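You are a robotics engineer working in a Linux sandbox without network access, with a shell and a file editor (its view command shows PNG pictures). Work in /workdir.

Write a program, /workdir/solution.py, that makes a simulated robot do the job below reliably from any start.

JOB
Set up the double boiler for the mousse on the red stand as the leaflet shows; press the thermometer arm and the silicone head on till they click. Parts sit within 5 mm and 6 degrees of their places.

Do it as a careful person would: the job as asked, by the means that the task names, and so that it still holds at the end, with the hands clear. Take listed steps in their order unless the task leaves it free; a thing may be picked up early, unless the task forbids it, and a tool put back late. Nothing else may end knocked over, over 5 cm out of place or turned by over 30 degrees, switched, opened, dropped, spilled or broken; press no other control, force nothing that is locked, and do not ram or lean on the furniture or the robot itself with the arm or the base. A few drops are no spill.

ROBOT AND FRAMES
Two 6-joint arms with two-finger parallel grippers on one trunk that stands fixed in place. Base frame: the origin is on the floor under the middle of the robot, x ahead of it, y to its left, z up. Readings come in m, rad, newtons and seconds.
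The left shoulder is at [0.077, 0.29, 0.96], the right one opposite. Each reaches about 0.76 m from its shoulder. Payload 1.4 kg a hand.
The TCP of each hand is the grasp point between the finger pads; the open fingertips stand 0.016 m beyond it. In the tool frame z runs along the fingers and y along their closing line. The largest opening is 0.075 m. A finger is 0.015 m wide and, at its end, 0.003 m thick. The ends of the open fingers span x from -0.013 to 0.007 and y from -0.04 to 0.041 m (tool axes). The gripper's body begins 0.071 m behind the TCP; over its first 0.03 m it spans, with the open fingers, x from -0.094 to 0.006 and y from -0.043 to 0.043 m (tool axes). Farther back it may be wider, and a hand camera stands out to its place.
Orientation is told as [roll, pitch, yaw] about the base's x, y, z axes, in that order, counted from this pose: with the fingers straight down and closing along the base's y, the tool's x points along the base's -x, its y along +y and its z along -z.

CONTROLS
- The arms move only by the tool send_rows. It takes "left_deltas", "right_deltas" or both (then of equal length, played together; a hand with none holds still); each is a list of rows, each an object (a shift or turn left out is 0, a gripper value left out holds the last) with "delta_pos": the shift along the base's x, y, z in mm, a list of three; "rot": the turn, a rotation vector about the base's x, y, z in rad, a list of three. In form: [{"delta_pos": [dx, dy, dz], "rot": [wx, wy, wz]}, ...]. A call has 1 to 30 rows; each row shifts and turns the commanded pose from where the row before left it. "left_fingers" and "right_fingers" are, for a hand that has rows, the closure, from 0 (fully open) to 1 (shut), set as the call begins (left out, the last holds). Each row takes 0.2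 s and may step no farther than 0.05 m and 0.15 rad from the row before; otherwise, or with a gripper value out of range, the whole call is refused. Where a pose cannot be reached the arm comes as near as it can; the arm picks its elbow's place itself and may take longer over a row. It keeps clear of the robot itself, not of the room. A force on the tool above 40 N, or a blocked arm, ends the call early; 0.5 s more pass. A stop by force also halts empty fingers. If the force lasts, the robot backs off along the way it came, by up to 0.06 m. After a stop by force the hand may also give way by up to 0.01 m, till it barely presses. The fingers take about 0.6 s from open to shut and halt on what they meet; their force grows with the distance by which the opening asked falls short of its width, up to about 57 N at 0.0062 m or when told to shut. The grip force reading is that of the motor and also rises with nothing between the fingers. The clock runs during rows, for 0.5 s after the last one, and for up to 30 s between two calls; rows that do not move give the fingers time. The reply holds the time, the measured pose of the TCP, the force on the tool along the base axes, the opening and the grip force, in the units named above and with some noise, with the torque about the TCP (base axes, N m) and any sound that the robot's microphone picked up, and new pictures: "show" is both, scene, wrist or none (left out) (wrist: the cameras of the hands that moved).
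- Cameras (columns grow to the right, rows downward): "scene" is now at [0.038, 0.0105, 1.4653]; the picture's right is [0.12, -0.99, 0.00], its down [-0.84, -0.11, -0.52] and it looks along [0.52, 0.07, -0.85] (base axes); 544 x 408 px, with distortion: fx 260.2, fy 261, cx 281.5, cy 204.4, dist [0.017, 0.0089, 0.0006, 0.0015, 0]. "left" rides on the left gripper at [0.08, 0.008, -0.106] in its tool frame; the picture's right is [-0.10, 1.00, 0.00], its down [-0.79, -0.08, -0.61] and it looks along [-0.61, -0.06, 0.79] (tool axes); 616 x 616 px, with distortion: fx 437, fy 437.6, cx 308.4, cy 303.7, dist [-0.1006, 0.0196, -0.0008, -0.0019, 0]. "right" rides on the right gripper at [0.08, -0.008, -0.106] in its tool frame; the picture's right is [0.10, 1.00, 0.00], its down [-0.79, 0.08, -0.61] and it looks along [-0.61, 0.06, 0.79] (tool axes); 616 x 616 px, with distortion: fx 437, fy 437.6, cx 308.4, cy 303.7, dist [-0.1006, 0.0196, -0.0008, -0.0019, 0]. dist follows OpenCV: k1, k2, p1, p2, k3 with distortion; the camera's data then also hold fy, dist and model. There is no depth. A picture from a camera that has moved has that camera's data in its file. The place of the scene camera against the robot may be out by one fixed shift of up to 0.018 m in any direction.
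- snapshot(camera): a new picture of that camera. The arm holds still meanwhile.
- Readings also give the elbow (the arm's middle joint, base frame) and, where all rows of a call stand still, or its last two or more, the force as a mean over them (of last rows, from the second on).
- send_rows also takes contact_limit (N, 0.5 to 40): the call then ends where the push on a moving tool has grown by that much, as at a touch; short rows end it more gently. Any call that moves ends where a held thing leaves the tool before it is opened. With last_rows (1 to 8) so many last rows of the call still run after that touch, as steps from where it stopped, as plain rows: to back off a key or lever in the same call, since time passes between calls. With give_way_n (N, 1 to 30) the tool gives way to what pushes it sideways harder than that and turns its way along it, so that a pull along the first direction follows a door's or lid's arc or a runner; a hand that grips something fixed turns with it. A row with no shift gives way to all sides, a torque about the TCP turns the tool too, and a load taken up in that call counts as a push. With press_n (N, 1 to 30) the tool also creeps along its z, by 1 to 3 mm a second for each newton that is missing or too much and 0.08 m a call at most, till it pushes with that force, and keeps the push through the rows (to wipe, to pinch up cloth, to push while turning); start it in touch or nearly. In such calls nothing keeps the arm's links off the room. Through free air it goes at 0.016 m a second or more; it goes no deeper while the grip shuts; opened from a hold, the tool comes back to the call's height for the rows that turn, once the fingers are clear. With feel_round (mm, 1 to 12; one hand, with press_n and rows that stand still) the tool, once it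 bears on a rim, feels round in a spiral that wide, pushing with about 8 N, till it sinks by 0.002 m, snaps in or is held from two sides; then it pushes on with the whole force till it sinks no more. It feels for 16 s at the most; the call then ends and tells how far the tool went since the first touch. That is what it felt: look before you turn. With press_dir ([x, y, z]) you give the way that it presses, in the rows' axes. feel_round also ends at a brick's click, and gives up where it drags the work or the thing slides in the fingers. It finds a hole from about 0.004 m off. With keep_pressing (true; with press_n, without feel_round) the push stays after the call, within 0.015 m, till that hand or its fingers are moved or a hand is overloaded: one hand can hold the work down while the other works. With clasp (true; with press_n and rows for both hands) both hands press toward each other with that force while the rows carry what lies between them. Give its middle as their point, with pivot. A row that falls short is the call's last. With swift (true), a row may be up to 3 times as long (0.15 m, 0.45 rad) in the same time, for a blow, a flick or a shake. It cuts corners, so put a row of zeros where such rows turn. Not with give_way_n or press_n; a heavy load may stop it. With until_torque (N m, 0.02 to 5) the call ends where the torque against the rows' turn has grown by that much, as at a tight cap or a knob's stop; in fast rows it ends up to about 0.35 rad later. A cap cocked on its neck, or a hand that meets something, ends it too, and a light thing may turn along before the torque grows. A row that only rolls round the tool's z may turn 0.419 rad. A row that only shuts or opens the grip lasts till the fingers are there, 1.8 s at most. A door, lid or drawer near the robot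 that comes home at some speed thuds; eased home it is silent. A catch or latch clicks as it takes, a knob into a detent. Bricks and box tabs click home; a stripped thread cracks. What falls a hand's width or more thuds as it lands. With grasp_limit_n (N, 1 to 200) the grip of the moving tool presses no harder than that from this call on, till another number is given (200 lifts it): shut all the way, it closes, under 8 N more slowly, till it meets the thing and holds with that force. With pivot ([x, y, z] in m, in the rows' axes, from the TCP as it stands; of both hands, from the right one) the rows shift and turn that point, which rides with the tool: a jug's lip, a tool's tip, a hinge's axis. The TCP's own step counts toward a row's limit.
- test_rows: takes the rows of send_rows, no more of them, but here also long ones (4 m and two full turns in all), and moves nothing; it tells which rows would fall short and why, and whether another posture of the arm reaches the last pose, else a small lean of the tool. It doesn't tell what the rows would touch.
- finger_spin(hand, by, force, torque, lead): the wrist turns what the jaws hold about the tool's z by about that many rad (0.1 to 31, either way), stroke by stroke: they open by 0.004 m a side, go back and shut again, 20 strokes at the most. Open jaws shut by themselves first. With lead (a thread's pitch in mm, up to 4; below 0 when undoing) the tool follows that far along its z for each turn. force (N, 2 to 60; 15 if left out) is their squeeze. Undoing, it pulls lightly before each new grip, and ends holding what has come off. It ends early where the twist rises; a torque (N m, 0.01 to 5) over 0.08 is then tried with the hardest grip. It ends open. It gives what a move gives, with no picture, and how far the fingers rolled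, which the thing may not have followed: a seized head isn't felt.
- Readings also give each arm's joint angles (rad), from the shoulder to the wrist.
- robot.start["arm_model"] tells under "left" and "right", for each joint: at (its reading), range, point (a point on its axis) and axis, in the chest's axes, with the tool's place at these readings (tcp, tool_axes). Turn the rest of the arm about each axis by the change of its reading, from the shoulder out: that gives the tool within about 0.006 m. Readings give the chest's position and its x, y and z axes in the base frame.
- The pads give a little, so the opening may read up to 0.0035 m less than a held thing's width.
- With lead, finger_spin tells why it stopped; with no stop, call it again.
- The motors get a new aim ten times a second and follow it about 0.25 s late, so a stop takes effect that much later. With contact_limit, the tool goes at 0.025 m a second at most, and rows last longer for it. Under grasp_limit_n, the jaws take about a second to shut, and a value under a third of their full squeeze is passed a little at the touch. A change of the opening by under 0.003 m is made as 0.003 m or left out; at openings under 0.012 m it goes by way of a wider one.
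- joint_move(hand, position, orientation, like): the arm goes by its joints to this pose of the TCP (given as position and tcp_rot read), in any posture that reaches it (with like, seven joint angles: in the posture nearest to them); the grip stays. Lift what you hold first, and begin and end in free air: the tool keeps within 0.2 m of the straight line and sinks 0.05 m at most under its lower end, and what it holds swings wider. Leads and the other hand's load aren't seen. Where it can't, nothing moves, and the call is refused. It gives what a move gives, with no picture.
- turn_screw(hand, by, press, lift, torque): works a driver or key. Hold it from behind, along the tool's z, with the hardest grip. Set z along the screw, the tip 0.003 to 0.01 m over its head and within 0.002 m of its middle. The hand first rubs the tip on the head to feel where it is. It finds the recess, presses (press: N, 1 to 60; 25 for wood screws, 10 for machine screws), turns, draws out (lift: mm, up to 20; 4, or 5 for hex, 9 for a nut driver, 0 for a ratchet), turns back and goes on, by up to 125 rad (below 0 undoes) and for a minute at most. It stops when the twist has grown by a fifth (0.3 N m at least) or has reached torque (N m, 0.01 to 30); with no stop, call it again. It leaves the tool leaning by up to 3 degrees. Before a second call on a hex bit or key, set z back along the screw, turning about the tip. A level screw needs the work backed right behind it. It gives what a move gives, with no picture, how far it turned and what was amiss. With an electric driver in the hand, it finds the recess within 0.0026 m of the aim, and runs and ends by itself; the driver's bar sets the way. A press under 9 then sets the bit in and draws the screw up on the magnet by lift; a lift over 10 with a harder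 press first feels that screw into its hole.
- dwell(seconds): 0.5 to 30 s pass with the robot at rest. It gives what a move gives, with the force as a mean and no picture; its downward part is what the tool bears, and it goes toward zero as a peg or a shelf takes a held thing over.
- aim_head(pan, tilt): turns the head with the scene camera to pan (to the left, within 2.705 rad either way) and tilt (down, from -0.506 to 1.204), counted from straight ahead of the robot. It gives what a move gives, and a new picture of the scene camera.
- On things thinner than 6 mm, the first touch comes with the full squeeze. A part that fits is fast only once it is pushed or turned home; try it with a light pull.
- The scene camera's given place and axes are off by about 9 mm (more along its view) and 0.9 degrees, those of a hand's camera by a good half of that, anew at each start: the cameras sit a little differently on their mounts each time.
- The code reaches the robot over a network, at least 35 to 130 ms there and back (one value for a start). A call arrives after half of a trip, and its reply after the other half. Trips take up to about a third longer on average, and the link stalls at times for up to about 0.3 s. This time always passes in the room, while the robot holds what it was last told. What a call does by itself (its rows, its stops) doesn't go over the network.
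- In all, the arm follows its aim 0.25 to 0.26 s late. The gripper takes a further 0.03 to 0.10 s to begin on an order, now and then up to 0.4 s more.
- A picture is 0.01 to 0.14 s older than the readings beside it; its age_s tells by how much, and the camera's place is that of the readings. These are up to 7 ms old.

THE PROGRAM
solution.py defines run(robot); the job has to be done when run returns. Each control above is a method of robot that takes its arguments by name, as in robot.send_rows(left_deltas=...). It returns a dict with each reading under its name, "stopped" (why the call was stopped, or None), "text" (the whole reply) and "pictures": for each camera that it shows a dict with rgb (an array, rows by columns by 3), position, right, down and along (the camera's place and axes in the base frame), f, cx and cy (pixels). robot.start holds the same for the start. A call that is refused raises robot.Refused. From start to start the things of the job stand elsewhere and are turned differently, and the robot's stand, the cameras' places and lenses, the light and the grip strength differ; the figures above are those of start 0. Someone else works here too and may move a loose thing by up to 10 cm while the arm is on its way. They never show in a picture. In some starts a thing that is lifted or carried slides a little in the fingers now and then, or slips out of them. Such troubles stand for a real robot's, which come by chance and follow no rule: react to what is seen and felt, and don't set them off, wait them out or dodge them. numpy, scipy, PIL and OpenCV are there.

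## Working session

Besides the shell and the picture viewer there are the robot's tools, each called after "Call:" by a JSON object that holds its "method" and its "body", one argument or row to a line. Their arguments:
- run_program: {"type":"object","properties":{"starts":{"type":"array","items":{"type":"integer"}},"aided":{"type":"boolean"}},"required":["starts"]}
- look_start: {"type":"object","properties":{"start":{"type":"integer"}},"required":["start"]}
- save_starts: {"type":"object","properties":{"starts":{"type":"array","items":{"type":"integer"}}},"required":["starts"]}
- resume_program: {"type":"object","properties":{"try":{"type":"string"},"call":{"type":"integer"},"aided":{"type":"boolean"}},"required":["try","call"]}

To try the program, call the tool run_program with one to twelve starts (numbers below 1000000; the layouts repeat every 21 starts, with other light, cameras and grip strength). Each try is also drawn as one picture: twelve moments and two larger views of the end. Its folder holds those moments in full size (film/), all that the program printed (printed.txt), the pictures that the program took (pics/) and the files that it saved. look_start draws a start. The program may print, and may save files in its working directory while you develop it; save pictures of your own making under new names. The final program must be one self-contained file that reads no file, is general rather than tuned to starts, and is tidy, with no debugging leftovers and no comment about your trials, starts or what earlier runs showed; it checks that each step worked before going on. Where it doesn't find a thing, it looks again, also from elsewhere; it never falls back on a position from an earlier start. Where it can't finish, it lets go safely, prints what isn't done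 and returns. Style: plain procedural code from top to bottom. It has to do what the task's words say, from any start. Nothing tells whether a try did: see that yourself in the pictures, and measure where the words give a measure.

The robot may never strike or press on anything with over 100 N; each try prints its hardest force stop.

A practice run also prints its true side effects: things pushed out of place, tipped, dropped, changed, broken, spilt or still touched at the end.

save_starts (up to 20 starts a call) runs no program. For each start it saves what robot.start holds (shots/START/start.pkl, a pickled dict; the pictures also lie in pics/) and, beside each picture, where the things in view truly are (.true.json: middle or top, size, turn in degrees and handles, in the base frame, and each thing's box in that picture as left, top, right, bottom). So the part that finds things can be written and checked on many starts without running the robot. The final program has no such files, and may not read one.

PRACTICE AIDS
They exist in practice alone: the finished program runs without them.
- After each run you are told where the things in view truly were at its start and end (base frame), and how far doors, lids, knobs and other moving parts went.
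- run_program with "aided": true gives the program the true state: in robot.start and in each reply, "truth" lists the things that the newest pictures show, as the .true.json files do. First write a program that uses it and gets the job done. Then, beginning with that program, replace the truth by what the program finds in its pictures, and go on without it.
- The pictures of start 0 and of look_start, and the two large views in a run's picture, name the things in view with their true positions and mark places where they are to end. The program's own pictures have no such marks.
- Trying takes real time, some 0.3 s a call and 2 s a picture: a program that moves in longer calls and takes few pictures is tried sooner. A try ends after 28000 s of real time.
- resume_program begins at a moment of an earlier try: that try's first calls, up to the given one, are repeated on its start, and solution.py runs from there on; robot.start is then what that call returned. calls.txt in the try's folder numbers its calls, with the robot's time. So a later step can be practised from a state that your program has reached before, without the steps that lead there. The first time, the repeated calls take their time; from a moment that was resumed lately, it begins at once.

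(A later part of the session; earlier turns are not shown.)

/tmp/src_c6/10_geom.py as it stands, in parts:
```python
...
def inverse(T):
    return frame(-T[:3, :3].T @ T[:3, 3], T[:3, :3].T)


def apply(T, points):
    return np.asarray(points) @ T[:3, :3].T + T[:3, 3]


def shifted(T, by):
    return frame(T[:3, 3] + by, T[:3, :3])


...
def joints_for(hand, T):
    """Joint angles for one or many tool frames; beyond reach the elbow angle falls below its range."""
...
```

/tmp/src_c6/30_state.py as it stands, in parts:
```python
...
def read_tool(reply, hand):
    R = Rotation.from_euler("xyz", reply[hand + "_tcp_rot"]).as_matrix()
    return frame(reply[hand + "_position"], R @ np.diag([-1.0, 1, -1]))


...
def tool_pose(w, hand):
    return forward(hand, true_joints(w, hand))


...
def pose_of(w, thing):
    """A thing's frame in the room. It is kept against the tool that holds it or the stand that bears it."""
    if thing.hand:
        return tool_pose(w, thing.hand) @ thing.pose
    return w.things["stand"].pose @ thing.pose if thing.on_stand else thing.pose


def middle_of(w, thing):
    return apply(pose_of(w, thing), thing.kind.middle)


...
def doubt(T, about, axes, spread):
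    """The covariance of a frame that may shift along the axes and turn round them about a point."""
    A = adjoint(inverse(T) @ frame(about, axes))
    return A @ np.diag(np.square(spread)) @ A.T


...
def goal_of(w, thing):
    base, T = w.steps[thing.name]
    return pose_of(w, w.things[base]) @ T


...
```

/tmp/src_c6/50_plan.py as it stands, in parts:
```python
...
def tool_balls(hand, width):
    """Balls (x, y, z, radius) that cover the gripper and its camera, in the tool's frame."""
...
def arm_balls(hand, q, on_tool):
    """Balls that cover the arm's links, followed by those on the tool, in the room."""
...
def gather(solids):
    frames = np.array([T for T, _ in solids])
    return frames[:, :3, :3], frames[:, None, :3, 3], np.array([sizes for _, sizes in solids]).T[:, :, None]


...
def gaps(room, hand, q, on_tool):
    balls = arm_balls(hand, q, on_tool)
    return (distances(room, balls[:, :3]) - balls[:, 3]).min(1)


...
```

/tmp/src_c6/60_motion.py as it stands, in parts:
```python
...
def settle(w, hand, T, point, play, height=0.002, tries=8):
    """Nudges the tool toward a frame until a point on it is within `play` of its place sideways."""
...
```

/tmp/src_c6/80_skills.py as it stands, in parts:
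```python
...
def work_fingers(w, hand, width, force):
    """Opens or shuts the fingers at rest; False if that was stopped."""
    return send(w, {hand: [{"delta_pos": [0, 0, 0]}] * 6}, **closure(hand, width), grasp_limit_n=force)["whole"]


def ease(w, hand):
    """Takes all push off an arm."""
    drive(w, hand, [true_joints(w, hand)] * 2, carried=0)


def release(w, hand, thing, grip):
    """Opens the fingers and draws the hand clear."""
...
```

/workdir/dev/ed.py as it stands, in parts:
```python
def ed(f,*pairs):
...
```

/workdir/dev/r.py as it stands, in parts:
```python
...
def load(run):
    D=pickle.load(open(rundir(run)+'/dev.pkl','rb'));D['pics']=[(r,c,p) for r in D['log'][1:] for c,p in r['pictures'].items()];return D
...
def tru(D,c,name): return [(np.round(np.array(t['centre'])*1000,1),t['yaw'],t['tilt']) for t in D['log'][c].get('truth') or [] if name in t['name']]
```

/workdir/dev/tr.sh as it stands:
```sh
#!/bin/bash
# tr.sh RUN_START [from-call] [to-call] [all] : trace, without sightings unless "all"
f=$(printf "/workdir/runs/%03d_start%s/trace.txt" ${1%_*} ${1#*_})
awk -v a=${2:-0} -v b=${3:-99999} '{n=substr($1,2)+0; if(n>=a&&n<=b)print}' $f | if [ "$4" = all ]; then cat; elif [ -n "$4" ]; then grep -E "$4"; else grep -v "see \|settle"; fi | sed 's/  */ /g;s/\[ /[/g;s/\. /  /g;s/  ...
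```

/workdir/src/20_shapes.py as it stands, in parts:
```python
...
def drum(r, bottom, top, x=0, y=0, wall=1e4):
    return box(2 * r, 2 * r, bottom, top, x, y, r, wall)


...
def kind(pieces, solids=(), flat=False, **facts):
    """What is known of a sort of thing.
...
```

```bash
cd /workdir; cat src/70*
```

```text
# ---------------------------------------------------------------- finding the things

def fixtures(w):
    """The known things that stay where they are."""
    return [thing for thing in known(w) if thing.name not in w.steps]


def leeway_of(w, thing):
    """How far a thing may have slid in the fingers, or been nudged where it lies."""
    if thing.hand:
        return doubt(thing.pose, FINGERTIP, np.eye(3), [0.004, 0.0007, 0.004, 0.05, 0.1, 0.04])
    height, tilt = (0.002, 0.03) if thing.kind.vessel else (0.006, 0.004 / thing.kind.radius)
    spread = [0.008, 0.008, height, tilt, tilt, 0.1] if thing.kind.grips else [0.006, 0.006, 0, 0, 0, 0.03]
    return doubt(pose_of(w, thing), middle_of(w, thing), np.eye(3), spread) / (1 + 2 * thing.on_stand)


def watch(w, pics, *things):
    """Follows the fixtures and the given things in pictures. Gives how much was seen of the last one."""
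    for thing in fixtures(w) + [thing for thing in things if thing.name in w.steps]:
        if thing.name == "leaflet":
            loosen(w, thing, leeway_of(w, thing) / 9)
        least = 0.1 if thing.name == "stand" else 0.2 if thing.name in w.steps else 0.35
        thing.seen = sum(observe(w, pic, thing, leeway_of(w, thing), least=least) for pic in pics)
        if len(pics) > 1 and thing.name in w.steps:
            observe(w, pics[0], thing, least=least)
        if abs(thing.seen) > 0.18 and not thing.hand:
            thing.missed = thing.seen < 0
    return things[-1].seen if things else 0


def sample(image, pixels):
    return cv2.remap(image, pixels.astype("f4").reshape(-1, *pixels.shape[-2:]), None, cv2.INTER_LINEAR).squeeze()


def note_grey(w, pic):
    """Notes how a camera shows the bare table round the stand; colours are told against that."""
    points = apply(w.things["stand"].pose, np.mgrid[-0.2:0.2:0.015, -0.23:0.4:0.015, 0:1].reshape(3, -1).T)
    points = points[distances(gather(solids_of(w, known(w))), points).min(0) > 0.015]
    points = apply(inverse(camera_pose(w, pic)), points)
    w.greys[pic.camera] += list(sample(pic.image, project(pic, points))[in_sight(pic, points, blockers(w, pic))])


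def colours_at(w, pic, pixels):
    return sample(pic.image, pixels) - np.median(w.greys[pic.camera] or pic.image[::8, ::8].reshape(-1, 3), axis=0)


def suits(shape, colours):
    spread = [0.45, 0.07, 0.07] + np.abs(shape.colour) * [0, 0.3, 0.35]
    return 1 / (1 + (((colours - shape.colour) / spread) ** 2).sum(-1) ** 2)


def halo(points, gap):
    """Sixteen points that lie just outside some points of a plane."""
    ways = np.array([rz(a)[:2, 0] for a in np.arange(16) * np.pi / 8])
    return points[(points @ ways.T).argmax(0)] + gap * ways


def unclaimed(w, pic, thing, points):
    """Which points (camera axes) are in sight with no other known thing close behind them."""
    camera = camera_pose(w, pic)
    down = -points @ camera[2, :3]
    return in_sight(pic, points * (np.minimum(camera[2, 3] - TABLE, down + 0.012) / down)[:, None], blockers(w, pic, thing))


def explained(w, pic, but):
    """A mask of the picture that is 1 along the outlines of the other things that have been found."""
    mask = np.zeros(pic.image.shape[:2], "f4")
    for thing in known(w):
        if thing is not but and max(thing.merits, default=0) > 0.7:
            T = inverse(camera_pose(w, pic)) @ pose_of(w, thing)
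            edges = showing(thing.kind, inverse(T)[:3, 3])
            edges = edges[in_sight(pic, apply(T, edges[:, :3]))]
            ends = edges[:, None, :3] + (edges[:, 3:6] * edges[:, 13:])[:, None] * [[-1], [1]]
            cv2.polylines(mask, list(project(pic, apply(T, ends)).round().astype("i4")), False, 1, 4)
    return mask


def stencil(w, pic, shape, T, level):
    """Where a shape's outline, core and surround show on a level plane, and which map is to be read for each point."""
    camera = camera_pose(w, pic)
    eye = camera[:3, 3]
    edges = showing(shape, apply(inverse(T), eye))[::2]
    _, normals, lengths, _ = imaged(pic, edges, inverse(camera) @ T)
    shares = lengths * (normals @ np.linalg.inv(normals.T * lengths @ normals / lengths.sum() + np.eye(2) / 10) * normals).sum(1)
    k = np.searchsorted(np.cumsum(shares) / shares.sum(), (np.arange(60) + 0.5) / 60)
    ways = np.round(np.arctan2(normals[k, 1], normals[k, 0]) / np.pi * WAYS) % WAYS
    rays = apply(T, np.vstack([edges[k, :3], shape.core[:20]])) - eye
    points = (eye + rays * (level - eye[2]) / rays[:, 2:])[:, :2]
    return np.vstack([points, halo(points, 0.005)]), np.r_[ways, [WAYS] * 20, [WAYS + 1] * 16]


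def likely_poses(w, pic, thing, rest, mask):
    """Slides a thing's outline over the whole table at every turn; gives scores and frames of the best spots."""
    shape, cell, tile, rim = thing.kind, 0.002, 60, 300
    level = apply(lying(shape, rest, 0, 0, 0, TABLE + shape.floor), shape.points)[:, 2].mean()
    grid = np.moveaxis(np.mgrid[:360, :660, :1][..., 0], 0, -1) * cell + [0.18, -0.64, level]
    points = apply(inverse(camera_pose(w, pic)), grid)
    free = unclaimed(w, pic, thing, points[1::3, 1::3].reshape(-1, 3)).reshape(120, 220).repeat(3, 0).repeat(3, 1)
    pixels, slack = project(pic, points), 0.8 + 0.0014 * pic.focal[0] / np.linalg.norm(points, axis=2)
    near = np.stack([1 / (1 + (sample(far, pixels) / slack) ** 2) for far in pic.far])
    colour, plain = suits(shape, colours_at(w, pic, pixels)), suits(shape, np.zeros(3))
    near *= 1 - 0.6 * sample(mask, pixels)
    maps = np.concatenate([near - 0.6 * near.mean(0) - 0.12, (1 - 0.8 * plain) * np.array([colour - 0.5, 0.2 - colour])])
    maps = np.pad((maps * free).astype("f4"), [(0, 0), (rim, rim), (rim, rim)])
    reached = np.hypot(grid[..., 0] - 0.06, np.abs(grid[..., 1]) - 0.3) < 0.77 + (not shape.grips)
    span = shape.yaws / (shape.turns if rest % 180 == 0 else 1)
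    scores, yaws = np.zeros((2, *free.shape), "f4")
    margin = int(0.25 * shape.radius / cell)
    coloured = np.pad((colour + 0.5 * plain > 0.4) & free & reached, margin)
    for i, j in np.ndindex(grid.shape[0] // tile, grid.shape[1] // tile):
        part = np.s_[i * tile:(i + 1) * tile, j * tile:(j + 1) * tile]
        if coloured[i * tile:(i + 1) * tile + 2 * margin, j * tile:(j + 1) * tile + 2 * margin].sum() < 20:
            continue
        middle = grid[part].mean((0, 1))[:2]
        for yaw in np.linspace(-span, span, int(2 * span * min(shape.radius, 0.15) / 0.006) + 1, endpoint=False):
            spots, layers = stencil(w, pic, shape, lying(shape, rest, yaw, *middle, TABLE + shape.floor), level)
            cells = np.c_[layers, np.clip(((spots - middle) / cell).round(), -rim, rim) + rim + [i * tile, j * tile]]
            score = sum(maps[k, a:a + tile, b:b + tile] for k, a, b in cells.astype(int).tolist()) / 60
            yaws[part][score > scores[part]] = yaw
            scores[part] = np.maximum(scores[part], score)
    peaks = (scores == cv2.dilate(scores, np.ones((19, 19), np.uint8))) & (scores > 0.15) & reached
    return [(score, lying(shape, rest, yaw, x, y, TABLE + shape.floor))
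            for score, yaw, (x, y, _) in sorted(zip(scores[peaks], yaws[peaks], grid[peaks].tolist()))[-12:]]


def come_to_rest(w, thing, T, eye):
    """Moves a frame along the line of sight until the thing lies on the table or on a board."""
    boards = supports(w) if thing.kind.grips else gather([table_solid()])
    ray = unit(eye - apply(T, thing.kind.middle))
    points = apply(T, np.vstack([thing.kind.points, thing.kind.core]))
    for rise in np.arange(0, 0.023, 0.001) - thing.kind.floor:
        if distances(boards, points + rise * ray / ray[2]).min() > -0.0005:
            return shifted(T, rise * ray / ray[2])
    return T


def tipped(w, thing, T, eye):
    """For each board whose edge a thing hangs over, its frame when it has tipped down onto the table."""
    points, frames = apply(T, thing.kind.points) * [1, 1, 0], []
    for board in fixtures(w):
        beyond = distances(gather(solids_of(w, [board])[:1]), points + TABLE * UP)[0]
        if board.kind.flat and beyond.min() < 0 and beyond.max() > 0.01:
            axis = np.cross(UP, unit(np.linalg.lstsq(points - points.mean(0), beyond, rcond=None)[0]))
            R = Rotation.from_rotvec(axis * min(0.009 / beyond.max(), 0.42)).as_matrix()
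            frames.append(come_to_rest(w, thing, shifted(turned(T, R, apply(T, thing.kind.middle)), -0.003 * UP), eye))
    return frames


def merit_of(w, pic, thing, found, mask):
    """How surely a fit shows the thing: by its outline, above all where that matches least, and by its colour."""
    shape = thing.kind
    core = apply(found.T, shape.core)
    free = unclaimed(w, pic, thing, core)
    inside = suits(shape, colours_at(w, pic, project(pic, core))) @ free / max(free.sum(), 0.5 * found.share * len(core))
    around = suits(shape, colours_at(w, pic, halo(project(pic, apply(found.T, shape.points)), 5))).mean()
    plain = suits(shape, np.zeros(3))
    flaws = 0.6 * max(0.6 - inside - 0.55 * plain * free.mean(), 0) + 0.4 * max(around - 0.15 - plain, 0)
    others = gather([table_solid(-0.01)] + solids_of(w, [other for other in known(w) if other is not thing and sure(other)]))
    flaws += min((distances(others, apply(camera_pose(w, pic), core)).min(0) < -0.002).mean(), 0.2)
    flaws += 0.6 * max(found.hits @ sample(mask, found.pixels) - 0.05, 0)
    flaws += (0.25 if shape.radius > 0.15 else 0.7) * (1 - found.share) ** 2
    return 0.6 * found.match + 0.4 * found.weakest - flaws


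def heading_of(shape, T):
    """Where a utensil or a board points; these look much the same when turned end for end."""
    return T[:3, 2] if shape.floor else shape.flat * T[:3, 0]


def spot(w, pic, thing, least, guesses=()):
    """Searches a picture for a thing; if it is found with more than the least merit, its place is noted.

    In doubt, a thing lies in its usual way, and points as it was last known to.
    """
    shape, eye, mask = thing.kind, camera_pose(w, pic)[:3, 3], explained(w, pic, thing)
    unusual = 0.03 if thing.handled or shape.rests[0] else 0.12
    scored = [(score - unusual * (i > 0), i, T) for i, rest in enumerate(shape.rests)
              for score, T in likely_poses(w, pic, thing, rest, mask)]
    scored.sort(key=lambda entry: -entry[0])
    poses = [(0, T) for T in guesses] + [(i, come_to_rest(w, thing, T, eye)) for score, i, T in scored[:12]
                                         if score > scored[0][0] - 0.15]
    poses += [(i, turned(T, rz(np.pi), apply(T, shape.middle))) for i, T in poses[:3] if shape.floor or shape.turns == 1]
    tilt = 0.005
    if shape.grips and not shape.vessel:
        tilt = 0.004 / shape.radius
        poses += [(i, pose) for i, T in poses for pose in tipped(w, thing, T, eye)]
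    before, best = (thing.pose, thing.on_stand, w.P.copy()), None
    for i, T in poses:
        middle = apply(T, shape.middle)
        spread = (doubt(T, middle, np.eye(3), [0.003, 0.003, 0.0007, tilt, tilt, 0.005 / shape.radius])
                  + doubt(T, middle, turn_onto(UP, unit(eye - middle)), [0, 0, 0.004 * (tilt > 0.01), 0, 0, 0]))
        set_pose(w, thing, T, spread)
        found = sighting(w, pic, thing, least=0.42 if shape.radius > 0.06 else 0.65)
        if found and found.surprise < 25:
            merit = merit_of(w, pic, thing, found, mask) - unusual * (i > 0)
            merit -= 0.07 * (heading_of(shape, T) @ thing.heading < 0)
            if merit > least:
                least, best = merit, (T, spread, found)
    thing.pose, thing.on_stand, w.P = before
    if best:
        T, spread, found = best
        anywhere = doubt(T, apply(T, shape.middle), np.eye(3), [0.1, 0.1, 0, 0, 0, 0.15])
        set_pose(w, thing, T, spread + anywhere)
        narrow, wide = [found.information + np.linalg.inv(found.covariance + more) for more in (0, anywhere)]
        correct(w, found.A, found.covariance + anywhere, np.linalg.solve(wide, narrow @ found.change), found.information)
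        thing.merits = [] if pic.camera == "scene" and shape.grips else [least]
    return bool(best)


def forget(thing):
    thing.pose, thing.merits = None, []


def sure(thing):
    return sum(sorted(thing.merits)[-2:]) > 1.5 or sum(sorted(thing.merits)[-3:]) > 1.95


def take_stock(w, pic, wanted):
    """Checks what is known against a picture, and searches it for the wanted things that aren't sure yet."""
    for thing in known(w):
        large = thing.kind.radius > 0.15
        if thing.name == "leaflet":
            loosen(w, thing, leeway_of(w, thing) / 9)
        observe(w, pic, thing, None if sure(thing) and thing.kind.vessel else leeway_of(w, thing), least=0.15 if large else 0.5)
        found = thing in wanted and sighting(w, pic, thing, tries=0, least=0.42 if thing.kind.radius > 0.06 else 0.65)
        if found:
            thing.merits.append(merit_of(w, pic, thing, found, explained(w, pic, thing)))
            if not sure(thing) and np.mean(thing.merits) < 0.5:
                forget(thing)
    for thing in wanted:
        if not sure(thing) and max(thing.merits, default=0) < 0.87:
            guesses = [goal_of(w, thing)] if thing.handled else []
            if thing.name == "thermometer" and w.things["rest"].pose is not None:
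                guesses.append(w.things["rest"].pose @ frame(HOLDER))
            spot(w, pic, thing, max(np.mean(thing.merits or [0]) + 0.04, 0.58), guesses)


def look_down(w, point, distance, but=None):
    """A hand's picture of a point from about straight above, or at least from well aside the direction `but`."""
    def liking(rays, q):
        return 6 * rays[:, 2] + 0.5 * q[:, 5] ** 2 + (0 if but is None else 25 * np.maximum(rays @ but - 0.8, 0))

    return look(w, SIDE, point, distance, (0, 0.9), liking=liking)


def confirm(w, wanted):
    """Looks closely at each thing that isn't sure yet; what isn't there is forgotten again."""
    for thing in wanted:
        ray = None
        for _ in range(3):
            if thing.pose is not None and not sure(thing):
                point = middle_of(w, thing)
                pic = look_down(w, point, np.array([0.27, 0.33]) + thing.kind.radius, ray)
                if pic:
                    ray = unit(point - camera_pose(w, pic)[:3, 3])
                    take_stock(w, pic, wanted)
        if not sure(thing):
            forget(thing)


def overview(w, wanted):
    """Takes the arms out of the scene camera's way, and searches its picture for things."""
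    for hand in SIDE:
        park(w, hand)
    pic = photograph(w, "scene")[0]
    for thing in wanted:
        if thing.pose is None and spot(w, pic, thing, 0.5) and thing.name == "stand":
            note_grey(w, pic)


def sweep(w, wanted, thorough=False):
    """Goes over the table with the hands' cameras until the wanted things are found."""
    for side in (1, -1):
        for x, y in [(-0.15, 0.11), (-0.15, 0.34), (0.12, 0.34), (0.1, 0.13)]:
            if thorough or any(thing.pose is None for thing in wanted):
                point = apply(w.centre, [x, side * y, 0]) + w.rng.normal(0, [0.015, 0.015, 0])
                pic = look_down(w, point, (0.36, 0.42))
                if pic:
                    take_stock(w, pic, wanted)


def find(w, wanted):
    """Searches for things, first in the scene camera's picture, then all over the table."""
    for search in (overview, sweep, sweep, None):
        confirm(w, wanted)
        if search and any(thing.pose is None for thing in wanted):
            search(w, wanted)


def look_round(w, thing, *beside):
    """Looks at a thing from one side after another until it is plain whether it is there; True if it is."""
    point, rays, seen = middle_of(w, thing), [], 0

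    def liking(new, q):
        return 2 * new[:, 2] + sum(15 * np.maximum(new @ ray - 0.7, 0) for ray in rays)

    for _ in range(3):
        distance = np.array([0.19, 0.27]) + 1.2 * thing.kind.radius
        pic = abs(seen) < 0.7 and look(w, SIDE, point, distance, (0.2, 1), liking=liking, but=[thing.name])
        if pic:
            rays.append(unit(point - camera_pose(w, pic)[:3, 3]))
            seen += watch(w, [pic], *beside, thing)
    return seen > 0


def find_again(w, thing):
    """Makes sure of a thing that was missed. While it is sought, the hands keep above the height of its top."""
    if thing.lost or not look_round(w, thing):
        lost = [other for other in known(w) if other is thing or (other.on_stand and thing.name == "stand")]
        top = max(apply(pose_of(w, other), other.kind.points)[:, 2].max() for other in lost) - TABLE
        point, before = np.r_[middle_of(w, thing)[:2], TABLE + 0.02], (thing.pose, thing.on_stand)
        w.clutter = 0.11 if thing.kind.grips else max(top, 0.11)
        thing.heading = heading_of(thing.kind, pose_of(w, thing))
        forget(thing)
        try:
            pic = look_down(w, point, np.array([0.3, 0.37]) + thing.kind.radius)
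            if pic:
                take_stock(w, pic, [thing])
            find(w, [thing])
        finally:
            w.clutter, found = 0, thing.pose is not None
            if not found:
                thing.pose, thing.on_stand = before
        if not found and (thing.kind.grips or thing.name == "stand"):
            thing.missed = thing.lost = True
            raise Setback(f"the {thing.name} is not to be seen")
    thing.missed = False


def check_fixtures(w):
    for thing in fixtures(w):
        if thing.missed:
            find_again(w, thing)


def calibrate(w, hand):
    """Learns an arm's errors by looking at the stand from four postures that differ as much as they can."""
    stand, postures = w.things["stand"], []

    def liking(rays, q):
        return -1.5 * np.min([np.linalg.norm(q - other, axis=1) for other in postures], axis=0, initial=2)

    for _ in range(6):
        pic = look(w, [hand], apply(stand.pose, 0.03 * UP), (0.3, 0.42), (0.2, 1 if postures else 0.6), liking=liking)
        if pic and not postures:
            observe_fingers(w, pic)
        found = pic and sighting(w, pic, stand, tries=6)
        if found and found.match > 0.66 and found.surprise < 35:
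            correct(w, found.A, found.covariance, found.change, found.information)
            note_grey(w, pic)
            postures.append(w.arms[hand].q)
        if len(postures) == 4:
            park(w, hand)
            return True
    return False


def survey(w):
    """Finds the stand and the leaflet, calibrates both arms on the stand and finds all other things."""
    for hand in SIDE:
        observe_fingers(w, study(w.robot.start["pictures"][hand], hand))
    stand, leaflet, *others = w.things.values()
    x, P = w.x, w.P
    for pan, tilt in [(0, 0.85), (0.3, 0.95), (-0.3, 0.95), (0, 1)]:
        w.x, w.P = x.copy(), P.copy()
        for thing in known(w):
            forget(thing)
        overview(w, [thing for thing in w.things.values() if not thing.kind.grips])
        if stand.pose is not None and leaflet.pose is not None and all(calibrate(w, hand) for hand in SIDE):
            break
        w.robot.aim_head(pan=pan, tilt=tilt)
    else:
        raise Setback("the stand or the leaflet is not to be seen")
    w.centre = stand.pose
    sweep(w, others, thorough=True)
    for _ in range(3):
        find(w, others)
    points = np.vstack([apply(pose_of(w, thing), thing.kind.points) for thing in known(w)])
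    w.left_limit = max(w.left_limit, points[:, 1].max() + 0.02)
    w.clutter, w.table = 0, ConvexHull(points[:, :2]).equations
    lacking = [name for name in w.steps if w.things[name].pose is None]
    if lacking:
        raise Setback("not to be seen: " + ", ".join(lacking))
    for thing in known(w):
        thing.first = pose_of(w, thing)
```

```bash
cd /workdir/dev; grep -h REVIEW ../runs/023*/trace.txt | cut -d']' -f2; W=130 ./tr.sh 23_36 469 999 'pot|bowl|stand'; cd ..; sed -n '/^def sighting/,/^def observe_fingers/p' src/40*
```

```text
 REVIEW pot:2.0/2 bowl:1.5/1 nk 1:1.3/0 nk 2:1.0/1 nk 3:1.3/1 cup:1.0/0  arm:0.3/2 eter:2.6/2 ndle:1.2/1 head:0.5/1 tula:2.5/1
 REVIEW pot:1.6/0 bowl:1.2/0 nk 1:1.2/1 nk 2:2.4/1 nk 3:1.0/3 cup:0.6/0  arm:2.0/1 eter:2.4/1 ndle:0.8/2 head:0.6/3 tula:3.7/2
 REVIEW pot:0.1/1 bowl:1.6/0 nk 1:1.3/2 nk 2:1.7/3 nk 3:2.6/3 cup:0.4/0  arm:0.8/2 eter:1.1/1 ndle:1.6/3 head:0.6/1 tula:3.1/1
 REVIEW pot:1.7/1 bowl:1.0/0 nk 1:2.2/1 nk 2:2.4/1 nk 3:1.3/1 cup:0.9/0  arm:0.5/1 eter:1.4/2 ndle:0.6/1 head:0.9/1 tula:1.8/1
 REVIEW pot:4.4/1 bowl:5.4/0 nk 1:1.2/1 nk 2:1.5/1 nk 3:1.6/0 cup:1.4/0  arm:0.8/3 eter:1.3/4 ndle:1.7/1 head:0.6/0 tula:4.4/3
 REVIEW pot:4.3/1 bowl:3.8/0 nk 1:2.2/6 nk 2:2.5/2 nk 3:3.2/1 cup:0.6/0  arm:0.4/2 eter:2.7/1 ndle:2.4/4 head:1.7/4 tula:2.1/1
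 REVIEW pot:4.2/1 bowl:3.3/0 nk 1:2.1/1 nk 2:2.0/1 nk 3:2.4/4 cup:0.3/1  arm:0.6/0 eter:0.2/1 ndle:6.7/2 head:5.9/1 tula:0.5/1
 REVIEW pot:3.2/0 bowl:2.5/0 nk 1:1.9/1 nk 2:1.1/0 nk 3:3.7/2 cup:2.6/1  arm:0.6/1 eter:1.7/1 ndle:0.7/0 head:0.5/1 tula:0.8/1
[470 p178] see l178 stand m0.84 w0.78 s0 sh0.58 [-0.3 -0.5 -0 ] [-0 0 -0.1]
[470 p178] see l178 stand m0.85 w0.78 s0 sh0.57 wide [-0.2 -0.5 -0.1] [-0 0 -0.1]
[470 p178] see l178 pot m0.68 w0.61 s0 sh0.86 [-0.3 -0 0.3] [0.1 -0 0.1]
[470 p178] see l178 pot m0.81 w0.79 s1 sh0.87 wide [-1.4 -0.4 1 ] [0.4 -0.1 1.3]
[470 p178] see l178 bowl m0.84 w0.82 s0 sh0.80 [-0.3 -0.1 0.3] [-0 -0 -0.]
[470 p178] see l178 bowl m0.85 w0.83 s0 sh0.81 wide [-0.7 -0.2 0.6] [-0.1 -0.2 -0.2]
[472 p179] see r179 stand m0.77 w0.71 s1 sh0.61 [-0.6 -1 -0.7] [-0.1 0.1 -0 ]
[472 p179] see r179 stand m0.78 w0.73 s0 sh0.61 wide [-0.7 -1.2 -0.2] [-0 -0 0.]
[472 p179] see r179 pot m0.47 w0.39 s1 sh0.73 [-0.5 -0.5 -0.3] [-0.2 0 0 ]
[472 p179] see r179 pot m0.63 w0.60 s1 sh0.72 wide [-1.6 -2.9 0.6] [0.1 0.4 0.2]
[472 p179] see r179 bowl m0.69 w0.64 s0 sh0.69 [-0.2 -0.4 0.4] [0 0.1 -0 ]
[472 p179] see r179 bowl m0.69 w0.63 s0 sh0.69 wide [-0.4 -0.8 0.8] [0.1 0.2 -0.1]
[472 p179] REVIEW pot:4.4/1 bowl:5.4/0 nk 1:1.2/1 nk 2:1.5/1 nk 3:1.6/0 cup:1.4/0 arm:0.8/3 eter:1.3/4 ndle:1.7/1 head:0.6/0 tula:
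def sighting(w, pic, thing, leeway=0, **options):
    """Fits a thing where the filter expects it, with more leeway if given."""
    pose, camera = pose_of(w, thing), camera_pose(w, pic)
    A = adjoint(inverse(pose)) @ (thing_sway(w, thing) - camera_sway(w, pic))
    middle = apply(pose, thing.kind.middle)
    blur = np.linalg.norm(middle - camera[:3, 3]) * 0.35 / pic.focal[0]
    axes = turn_onto(UP, unit(middle - camera[:3, 3]))
    spread = [blur, blur, blur * (2 + 0.12 / thing.kind.radius)] + [0.001 + blur / thing.kind.radius] * 3
    covariance = A @ w.P @ A.T + doubt(pose, middle, axes, spread) + leeway
    found = fit(w.rng, pic, thing.kind, inverse(camera) @ pose, covariance, blockers(w, pic, thing), **options)
    if found:
        found.A, found.covariance = A, covariance
    return found


def observe(w, pic, thing, leeway=None, **options):
    """Takes a picture's word on a thing. Gives the share of it that is in sight, below zero if it is not there.

    With leeway, the thing is taken to have moved within it if it then fits clearly better.
    """
    found = sighting(w, pic, thing, **options)
    if found is None:
        return 0
    if leeway is not None and (found.match < 0.85 or found.surprise > 15):
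        moved = sighting(w, pic, thing, leeway, **options)
        gain = 0.05 + 0.03 / moved.share - 0.004 * found.surprise
        if moved.match > max(thing.kind.match + 0.05, found.match + gain) and moved.surprise < 35:
            found = moved
            loosen(w, thing, leeway)
    if found.match < thing.kind.match or found.surprise > 35:
        return -found.share * np.clip(10 * (thing.kind.match - found.match), 0.3, 1)
    correct(w, found.A, found.covariance, found.change, found.information)
    return found.share * (found.weakest > 0.3)


def observe_fingers(w, pic):
```

```bash
cd /workdir/dev; cat ed.py; python3 - <<'E'
from ed import ed
ed('70','''    height, tilt = (0.002, 0.03) if thing.kind.vessel else (0.006, 0.004 / thing.kind.radius)
    spread = [0.008, 0.008, height, tilt, tilt, 0.1] if thing.kind.grips else [0.006, 0.006, 0, 0, 0, 0.03]
    return doubt(pose_of(w, thing), middle_of(w, thing), np.eye(3), spread) / (1 + 2 * thing.on_stand)
''','''    height = 0.002 if thing.kind.vessel or thing.on_stand else 0.006
    tilt, confined = (0.03, 40) if thing.kind.vessel else (0.004 / thing.kind.radius, 3)
    spread = [0.008, 0.008, height, tilt, tilt, 0.1] if thing.kind.grips else [0.006, 0.006, 0, 0, 0, 0.03]
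    return doubt(pose_of(w, thing), middle_of(w, thing), np.eye(3), spread) / (confined if thing.on_stand else 1)
''')
ed('80','''def lay_down(w, thing, place):''','''def set_upright(w, thing):
    """Stands a held utensil straight in its socket, where it has play, and slackens the grip so that it stays so."""
    hand = thing.hand
    ease(w, hand)
    socket = goal_of(w, w.things["spatula handle"] if thing.kind.clicks else thing)
    T, point = tool_pose(w, hand), apply(thing.pose, w.arms[hand].grip.centre)
    aside = socket[:3, :2] @ apply(inverse(socket) @ T, point)[:2]
    settle(w, hand, shifted(T, -aside), point, 0.0012, 0.003, tries=4)
    work_fingers(w, hand, 0, 1)


def lay_down(w, thing, place):''','''    release(w, hand, thing, arm.grip)
    arm.bound = []
    thing.allowed''','''    if kind.floor:
        set_upright(w, thing)
    release(w, hand, thing, arm.grip)
    arm.bound = []
    thing.allowed''')
E
grep -n "REPLY\|SETBACK\|AGAIN [a-z]* *$" ../runs/023*/trace.txt | sed 's/.*start//;s/trace.txt:[0-9]*://' | cut -c1-330 | grep -v snap
```

```text
def ed(f,*pairs):
    import glob
    f=glob.glob('/workdir/src/'+f+'*')[0] if f[0].isdigit() else '/workdir/'+f
    s=open(f).read()
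    for a,b in zip(pairs[::2],pairs[1::2]):
        if isinstance(a,tuple):
            i=s.index(a[0]);j=s.index(a[1],i+1) if a[1] else len(s);s=s[:i]+b+s[j:]
        else:
            assert s.count(a)==1,(f,s.count(a),a);s=s.replace(a,b)
    open(f,'w').write(s)
29/[355 t795 p140] REPLY stopped in row 11 (right hand): the arm was blocked; the commanded pose is now the measured one []
32/[183 t452 p73] SETBACK the cup is not where it was
32/[184 t454 p73] AGAIN cup
32/[220 t518 p86] SETBACK no grip reaches the thermometer arm
34/[277 t649 p106] SETBACK the thermometer lies differently
34/[278 t651 p106] AGAIN thermometer
34/[327 t738 p123] REPLY stopped in row 9 (right hand): the held thing left the tool; the commanded pose is now the measured one ['heard: thud']
34/[329 t739 p123] SETBACK the spatula handle slipped out of the fingers
34/[367 t800 p134] REPLY stopped in row 4 (right hand): the held thing left the tool; the commanded pose is now the measured one []
34/[369 t802 p134] SETBACK the spatula handle slipped out of the fingers
37/[195 t538 p81] SETBACK the fingers did not get hold of the chunk 2
37/[204 t562 p84] SETBACK the chunk 2 lies differently
38/[236 t558 p89] AGAIN leaflet
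39/[46 t176 p20] SETBACK the pot is not where it was
39/[47 t179 p20] AGAIN pot
39/[134 t364 p55] REPLY stopped in row 24 (left hand): the arm was blocked (arm near the robot's body); the commanded pose is now the measured one []
39/[142 t371 p55] SETBACK the left arm was stopped on its way
39/[149 t385 p58] SETBACK the chunk 2 lies differently
39/[271 t627 p102] SETBACK the thermometer arm lies differently
```

```bash
cd /workdir/dev; ./tr.sh 23_39 128 150; python3 - <<'E'
from r import *
for run,rng,h in (('23_39',range(132,146),'left'),('23_29',range(353,360),'right')):
    D=load(run)
    for i in rng:
        e=D['log'][i];k=e['call'][1];d=e.get('drive')
        print(i,e['call'][0],k.get('hand'),[(a[0],len(b)) for a,b in k.items() if 'deltas' in a],np.degrees(e[h+'_joint angles']).round(),np.degrees(joints_for(h,read_tool(e,h))).round(),d and np.degrees(d['goal']).round(), 'out of reach' in e['text'] and [l for l in e['text'].split('\n') if 'out of reach' in l][0][:200])
E
./tr.sh 23_29 345 362; ./tr.sh 23_32 218 226
```

```text
[128 p53] sink to 0 push 3: [-0.4 0 -0.4 -0.1 0.1 -0.1] F [0.0, -0.1, 2.9]
[130 p53] fingers left 52 -> 52.3 0.1
[132 p55] PLACED chunk 1 [0 -0 -0.4 0.3 -0.5 -0.3] 
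[132 p55] MOVE chunk 2 left gap 1 grip [0 0 5.] from [228 123 746.] STOP [353 425 740.] q [64 52 102 58 113 -7.]
[134 p55] REPLY stopped in row 24 (left hand): the arm was blocked (arm near the robot's body); the commanded pose is now the measured one []
[142 p55] SETBACK the left arm was stopped on its way
[143 p55] AGAIN chunk 2
[145 p56] AGAIN done chunk 2 [-0.3 -0.7 -0.4] 
[145 p56] MOVE chunk 2 left gap 1 grip [0 0 5.] from [228 123 745.] STOP [336 444 740.] q [28 38 118 41 72 31.]
[149 p58] SETBACK the chunk 2 lies differently
[150 p58] AGAIN chunk 2
132 send_rows None [('l', 1), ('r', 1)] [ 13.  31.   0.  92.  54.  82. -81.] [ 13.  31.  93.  54.  82. -81.] None False
133 send_rows None [('r', 20)] [ 13.  31.   0.  92.  54.  82. -81.] [ 13.  31.  92.  54.  82. -81.] [ -2. -14. 102.  57.  89.  -2.] False
134 send_rows None [('l', 26)] [ 61.  44.   0. 100.  65. 109. -12.] [ 61.  44. 100.  65. 110. -12.] None False
135 joint_move left [] [ 61.  44.   0. 100.  65. 109. -12.] [ 61.  44. 100.  65. 109. -12.] None False
136 joint_move right [] [ 61.  44.   0. 100.  65. 109. -12.] [ 61.  44.  99.  65. 109. -12.] [ 64.  45. 102.  64. 113.  -7.] False
137 send_rows None [('l', 4)] [ 62.  44.   0. 100.  65. 110. -10.] [ 62.  44. 100.  65. 110. -10.] None left hand out of reach, approached as far as the arm can: row 2 (row 2: the arm would meet the robot's body; short by 0.007 m and 0.035 rad)
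138 joint_move left [] [ 62.  44.   0. 100.  65. 110. -10.] [ 62.  44. 100.  65. 110. -10.] None False
139 joint_move right [] [ 62.  44.   0. 100.  65. 110. -10.] [ 62.  44. 100.  65. 110. -10.] [ 64.  45. 102.  64. 113.  -7.] False
140 send_rows None [('l', 3)] [ 62.  44.   0. 100.  65. 110. -10.] [ 62.  44. 100.  65. 110. -10.] None left hand out of reach, approached as far as the arm can: row 1 (row 1: the arm would meet the robot's body; short by 0.011 m and 0.052 rad)
141 joint_move left [] [ 62.  44.   0. 100.  65. 110. -10.] [ 62.  44. 100.  65. 110. -10.] None False
142 joint_move right [] [ 62.  44.   0. 100.  65. 110. -10.] [ 62.  44. 100.  65. 110. -10.] [ 64.  45. 102.  64. 113.  -7.] False
143 send_rows None [('l', 11)] [ 62.  30.   0.  92.  86. 110. -10.] [ 62.  30.  92.  86. 110. -10.] [ 62.  30.  93.  86. 111. -11.] False
144 send_rows None [('l', 9)] [ 37.  29.   0. 101.  65.  81.  -6.] [ 37.  29. 101.  65.  81.  -6.] [ 37.  29. 102.  65.  82.  -7.] False
145 send_rows None [('l', 1)] [ 37.  29.   0. 101.  64.  81.  -6.] [ 37.  29. 101.  64.  81.  -6.] None False
353 send_rows None [('r', 16)] [ 26.  17.   0. 124. -27. 118.  11.] [ 26.  17. 124. -27. 118.  11.] [ 27.  17. 125. -28. 118.  11.] False
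354 send_rows None [('r', 17)] [ 26.  17.   0. 125. -26. 118.  12.] [ 26.  17. 124. -26. 118.  12.] [ 27.  17. 125. -28. 118.  11.] False
355 send_rows None [('r', 19)] [ 26.  16.   0. 125. -24. 118.  12.] [ 26.  16. 125. -24. 118.  11.] None False
356 joint_move left [] [ 26.  16.   0. 125. -25. 118.  11.] [ 26.  16. 125. -25. 118.  11.] None False
357 joint_move right [] [ 26.  16.   0. 125. -25. 118.  11.] [ 26.  16. 125. -25. 118.  11.] [ 27.  17. 125. -28. 118.  11.] False
358 send_rows None [('r', 21)] [ 26.  16.   0. 125. -23. 118.  12.] [ 26.  16. 125. -23. 118.  12.] None False
359 joint_move left [] [ 26.  16.   0. 125. -24. 118.  11.] [ 26.  16. 125. -24. 118.  11.] None False
[350 p140] sink to 17 push 3: [1.1 0.1 19.1 0 -0.3 0 ] F [0.2, 0.2, 2.6]
[352 p140] sink to 0 push 3: [7.3 3.7 15.9 1.7 -3 -0.1] F [-0.9, 0.6, 7.2]
[355 p140] REPLY stopped in row 11 (right hand): the arm was blocked; the commanded pose is now the measured one []
[358 p140] REPLY stopped in row 11 (right hand): the arm was blocked; the commanded pose is now the measured one ['heard: snap']
[360 p140] press snap [(930.7, 7), (924.5, 3), (925.1, 0), (921.6, 4), (923.7, 3), (923.8, 0), (915.3, 3), (916.4, 2), (916.4, -1)]
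[362 p140] fingers right 75 -> 74.9 0.0
[218 p84] fingers right 75 -> 74.6 0.0
[220 p86] PLACED cup [-0.6 -0.1 0.1 -0.1 -0.1 0 ] 
[220 p86] SETBACK no grip reaches the th arm
[222 p86] AGAIN th arm
[224 p87] AGAIN done th arm [-8.6 -0.4 3.3] 
[224 p87] MOVE th arm right gap 2 grip [0 75.3 7 ] from [596 -322 740.] STOP [268 138 740.] q [-3 66 58 32 120 35.]
```

```bash
cd /workdir; sed -n '1,/^def holds/p' src/50*
```

```text
# ---------------------------------------------------------------- keeping clear

@lru_cache(maxsize=None)
def tool_balls(hand, width):
    """Balls (x, y, z, radius) that cover the gripper and its camera, in the tool's frame."""
    balls = [(92, 9 * SIDE[hand], -121, 27), (55, 0, -121, 12), (20, 0, -121, 12)]
    balls += [(-44, 0, z, 37) for z in (-115, -140, -166, -190)]
    balls += [(x, y, -85, 20) for x in (-81, -56, -32, -7) for y in (-35, -12, 12, 35)]
    roots = [(x, 12.5, -56, 10) for x in range(-77, 0, 12)] + [(x, 19, -48, 3.5) for x in range(-84, -30, 12)]
    roots += [(-84, 6, -48, 3.5), (-72, 6, -48, 3.5)]
    balls += [(x, side * (500 * width + y), z, r) for x, y, z, r in roots for side in (1, -1)]
    for z in (14.3, 9, 2, -5, -13, -22, -32, -44):
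        front, back, inner, outer = [np.interp(z, FINGER[:, 0], column) for column in FINGER.T[1:]]
        for share in np.linspace(0, 1, int((front - back) / 12) + 3):
            r = max(1.7, (outer - inner) / 2 * (1 - 0.5 * share))
            x = front - r + share * (back - front + 2 * r)
            balls += [(x, side * (500 * width + inner + r), z, r) for side in (1, -1)]
    return np.array(balls) / 1000


def load_balls(thing, in_tool):
    return np.c_[apply(in_tool, thing.kind.points), np.zeros(len(thing.kind.points))]


def moving_balls(w, hand):
    arm = w.arms[hand]
    balls = tool_balls(hand, arm.width)
    return np.vstack([balls, load_balls(arm.held, arm.held.pose)]) if arm.held else balls


def arm_balls(hand, q, on_tool):
    """Balls that cover the arm's links, followed by those on the tool, in the room."""
    (_, shoulder, elbow, wrist, centre, _), axes, T = joint_frames(hand, q)
    crook = elbow + rz(-SIDE[hand] * q[0]) @ ry(q[1] + q[2]) @ [-0.06, 0, 0.03]
    middles = np.vstack([np.linspace(shoulder, elbow, 6)[3:], np.linspace(crook, wrist, 6),
                         centre + 0.062 * SIDE[hand] * axes[4], apply(T, on_tool[:, :3])])
    return np.c_[middles, np.r_[[0.05] * 3, [0.042] * 7, on_tool[:, 3]]]


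def gather(solids):
    frames = np.array([T for T, _ in solids])
    return frames[:, :3, :3], frames[:, None, :3, 3], np.array([sizes for _, sizes in solids]).T[:, :, None]


def distances(room, points):
    """For each solid, how far each point is from it; below zero inside."""
    axes, middles, (half_x, half_y, half_z, corner, wall, padding) = room
    local = np.abs((points - middles) @ axes)
    x, y, z = local[..., 0] - half_x + corner, local[..., 1] - half_y + corner, local[..., 2] - half_z
    flat = np.sqrt(np.maximum(x, 0) ** 2 + np.maximum(y, 0) ** 2) + np.minimum(np.maximum(x, y), 0) - corner
    flat = np.maximum(flat, -flat - wall)
    d = np.sqrt(np.maximum(flat, 0) ** 2 + np.maximum(z, 0) ** 2) + np.minimum(np.maximum(flat, z), 0)
    return d - padding


def solids_of(w, things):
    return [(pose @ T, sizes) for thing in things for pose in [pose_of(w, thing)] for T, sizes in thing.kind.solids]


def ball_solids(balls, padding):
    return [(frame(ball[:3]), np.array([0, 0, 0, 0, 10, ball[3] + padding])) for ball in balls]


def table_solid(rise=0.0):
    return box(2000, 3000, 0, 1000 * (TABLE + rise), 1100)


def supports(w):
    """The table and the boards that things may lie on."""
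    return gather([table_solid()] + solids_of(w, [thing for thing in known(w) if thing.kind.flat]))


def surroundings(w, hand, skip=(), sink=0.0):
    """All that a hand has to keep clear of. Flat supports count as lower by `sink`: fingertips work close to them.

    The hands stay over the stretch that the things take up, since the room to the left of it is not surveyed.
    """
    solids = solids_of(w, [thing for thing in known(w) if thing.hand != hand and thing.name not in skip])
    solids.append(table_solid(w.clutter))
    solids = [(shifted(T, -sink * UP) if min(sizes[:2]) > 0.028 and sizes[4] > 1 else T, sizes) for T, sizes in solids]
    limit = 1000 * w.left_limit
    solids += [box(520, 840, 0, 900, -100), drum(60, 0, 1600), drum(55, 0, 1010, 60, 300), drum(55, 0, 1010, 60, -300),
               box(3000, 200, 0, 2000, 0, limit + 100), box(500, 200, 900, 1080, 0, limit + 50)]
    other = OTHER[hand]
    for q in [true_joints(w, other)] + w.arms[other].bound:
        solids += ball_solids(arm_balls(other, q, tool_balls(other, OPEN)[:7]), 0.015)
        T, sizes = box(125, 140, -110, 28, -44)
        solids.append((forward(other, q) @ T, sizes))
    return gather(solids)


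def gaps(room, hand, q, on_tool):
    balls = arm_balls(hand, q, on_tool)
    return (distances(room, balls[:, :3]) - balls[:, 3]).min(1)


def clearance(room, hand, q, on_tool):
    return gaps(room, hand, q, on_tool).min()


def joint_range(w, hand):
    """The joints' ranges in true angles."""
    error = w.x[w.arms[hand].at + ZERO] + [0, 0.02, 0.02, 0, 0, 0]
    return LOWEST + np.where(np.arange(6) == 2, np.maximum(error, 0), error), HIGHEST + error


def strain(w, hand, q):
    """A cost that grows toward the ends of the joints' ranges and is endless beyond them."""
    lowest, highest = joint_range(w, hand)
    spare = np.minimum(q - lowest, highest - q)
    near = np.exp(-np.maximum(spare, 0) / [0.1, 0.1, 0.25, 0.08, 0.2, 0.08])
    return np.where(spare.min(-1) > 0, (near + 3 * near ** 3) @ [2, 2, 4, 2, 2, 2], np.inf)


def within_range(w, hand, T):
    """Joint angles that bring the TCP to a frame's place; where the ranges forbid its turn, the tool leans."""
    lowest, highest = joint_range(w, hand)
    exact = joints_for(hand, T)
    q = np.clip(exact, lowest, highest)
    weights = np.array([1, 1, 1, 0.03, 0.03, 0.03])
    for _ in range(0 if np.array_equal(q, exact) else 8):
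        now = forward(hand, q)
        error = np.r_[T[:3, 3] - now[:3, 3], untwist(T @ inverse(now))[3:]] * weights
        J = jacobian(hand, q) * weights[:, None] * ((q > lowest) & (q < highest))
        q = np.clip(q + np.linalg.solve(J.T @ J + 1e-3 * np.eye(6), J.T @ error), lowest, highest)
    return q


def over(w, hand, T, way, height, balls):
    """A posture that has the tool off a frame by a height, or by less if that is out of reach or too close."""
    room = surroundings(w, hand)
    while True:
        q = within_range(w, hand, shifted(T, height * way))
        height -= 0.01
        if height < HOVER or w.arms[hand].held or clearance(room, hand, q, balls) > 0.012:
            return q


def route(w, hand, goal):
    """Joint angles, one set a row, that lead to the goal round all that is known; slow where the way is narrow."""
    arm = w.arms[hand]
    room, balls, start = surroundings(w, hand), moving_balls(w, hand), true_joints(w, hand)
    ends = np.array([forward(hand, q)[:3, 3] for q in (start, goal)])
    end_gaps = np.array([gaps(room, hand, q, balls) for q in (start, goal)]) - 0.003
    level = arm.held.pose[:3, 2] if arm.held and arm.held.kind.vessel else None
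    tilt = 0 if level is None else 0.15 + max(np.arccos(min(forward(hand, q)[2, :3] @ level, 1)) for q in (start, goal))

    def gap_at(q, margin):
        T, gap = forward(hand, q), gaps(room, hand, q, balls)
        need = (end_gaps + 8 * margin * np.linalg.norm(T[:3, 3] - ends, axis=1, keepdims=True)).min(0)
        clear = (gap >= np.minimum(need, margin)).all()
        return gap.min() if clear and (level is None or T[2, :3] @ level > np.cos(tilt)) else None

    def leg(a, b, margin):
        rows, share = [], 0.0
        while share < 1:
            q = a + share * (b - a)
            gap = gap_at(q, margin)
            if gap is None:
                return None
            ahead = arm_balls(hand, q + 0.001 * (b - a), balls) - arm_balls(hand, q, balls)
            speed = 1000 * np.linalg.norm(ahead, axis=1).max()
            spin = np.linalg.norm(jacobian(hand, q)[3:] @ (b - a))
            share += 1 / max(speed / np.clip(0.6 * gap, 0.012, 0.045), spin / 0.13, np.abs(b - a).max() / 0.16, 1)
            rows.append(a + min(share, 1) * (b - a))
        return rows

    for margin, count, wild in [(0.03, 0, 0), (0.03, 40, 0), (0.025, 80, 0.4), (0.02, 120, 1), (0.012, 200, 1)]:
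        nodes = [start, goal]
        for i in range(count):
            q = start + [0, 1, w.rng.random()][i % 3] * (goal - start)
            T = forward(hand, q + i % 2 * wild * w.rng.normal(0, [0, 0, 0, 0.4, 0.3, 0.7]))
            if level is not None:
                T = turned(T, turn_onto(T[:3, :3] @ level, UP), T[:3, 3])
            aside = w.rng.normal([-0.02, 0], 0.06) * min(i // 6 / 5, 1.5)
            q = within_range(w, hand, shifted(T, [*aside, w.rng.uniform(0.02, 0.2 + 0.15 * wild)]))
            if gap_at(q, margin) is not None:
                nodes.append(q)
        nodes = np.array(nodes)
        lengths = np.linalg.norm((nodes[:, None] - nodes) * [1, 1, 1, 0.6, 0.5, 0.4], axis=2) + 0.05
        legs = {}
        while len(legs) < 250:
            before = dijkstra(lengths, indices=0, return_predecessors=True)[1]
            if before[1] < 0:
                break
            pairs = [(before[1], 1)]
            while pairs[0][0]:
                pairs.insert(0, (before[pairs[0][0]], pairs[0][0]))
            for a, b in pairs:
                if (a, b) not in legs:
                    legs[a, b] = leg(nodes[a], nodes[b], margin)
                if legs[a, b] is None:
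                    lengths[a, b] = lengths[b, a] = 0
                    break
            else:
                return sum([legs[pair] for pair in pairs], [])
    raise Setback(f"no free way for the {hand} hand")


# ---------------------------------------------------------------- choosing a grip

HOVER = 0.035
HELD = -1


def alike(thing):
    """The turns about its z that leave a thing looking the same."""
    return np.array([frame(R=rz(2 * np.pi * i / thing.kind.turns)) for i in range(thing.kind.turns)])


def raised(frames, by):
    frames = frames.copy()
    frames[..., 2, 3] += by
    return frames


def work_rooms(w, thing, later=False):
    """What each hand has to keep clear of when it handles a thing: now, or when the steps before it are done."""
    view = SimpleNamespace(**vars(w))
    view.things = {name: SimpleNamespace(**vars(other)) for name, other in w.things.items()}
    view.arms = {hand: SimpleNamespace(**{**vars(arm), "q": parked(hand)}) for hand, arm in w.arms.items()}
    for name in list(w.steps)[:list(w.steps).index(thing.name) if later else 0]:
        view.things[name].pose, view.things[name].on_stand = goal_of(view, view.things[name]), False
    return {hand: surroundings(view, hand, [thing.name], sink=0.008) for hand in SIDE}, goal_of(view, thing)


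def parked(hand):
    return joints_for(hand, frame([0.36, 0.31 * SIDE[hand], 1.06], ry(np.pi - 0.6)))


def grip_of(w, thing, i):
    """One of a thing's grips by its number; HELD is the one that it really has in the fingers."""
    if i == HELD:
        return SimpleNamespace(**{**vars(w.arms[thing.hand].grip), "tool": inverse(thing.pose)})
    return thing.kind.grips[i]


def holds(w, rooms, thing, pose, rise, choices, least=0.002):
```

```bash
cd /workdir/dev; python3 - <<'E'
from r import *
D=load('23_39');e=D['log'][137]
q=joints_for('left',read_tool(e,'left'));print(e['left_position'],e['left_width'])
B=arm_balls('left',q,tool_balls('left',OPEN))
k=np.argsort(B[:,0]-B[:,3])[:14];print((B[k]*1000).round())
room=gather([box(520, 840, 0, 900, -100), drum(60, 0, 1600), drum(55, 0, 1010, 60, 300)])
print(gaps(room,'left',q,tool_balls('left',OPEN))*1000)
print(tru(D,0,'chunk'))
E
grep -h "robot's body\|other arm\|itself" ../runs/*/trace.txt | cut -c1-150 | head
```

```text
[0.2332, 0.1118, 0.8077] 0.0749
[[ 121.  185. 1074.   50.]
 [ 139.  153. 1112.   50.]
 [ 156.  120. 1149.   50.]
 [ 187.   62. 1160.   42.]
 [ 199.   39. 1125.   42.]
 [ 211.   17. 1090.   42.]
 [ 181.   68.  841.   10.]
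 [ 194.   53.  866.   20.]
 [ 182.   77.  832.    9.]
 [ 184.   59.  834.   10.]
 [ 184.   72.  828.    8.]
 [ 187.   49.  828.   10.]
 [ 186.   86.  824.    7.]
 [ 187.   66.  825.    7.]]
[11.19 86.76 48.63]
[(array([247., -80., 748.]), -150.0, 0), (array([238., 121., 753.]), 97.0, 19), (array([304., -31., 748.]), -71.0, 0)]
[134 t364 p55] REPLY stopped in row 24 (left hand): the arm was blocked (arm near the robot's body); the commanded pose is now the measured one []
```

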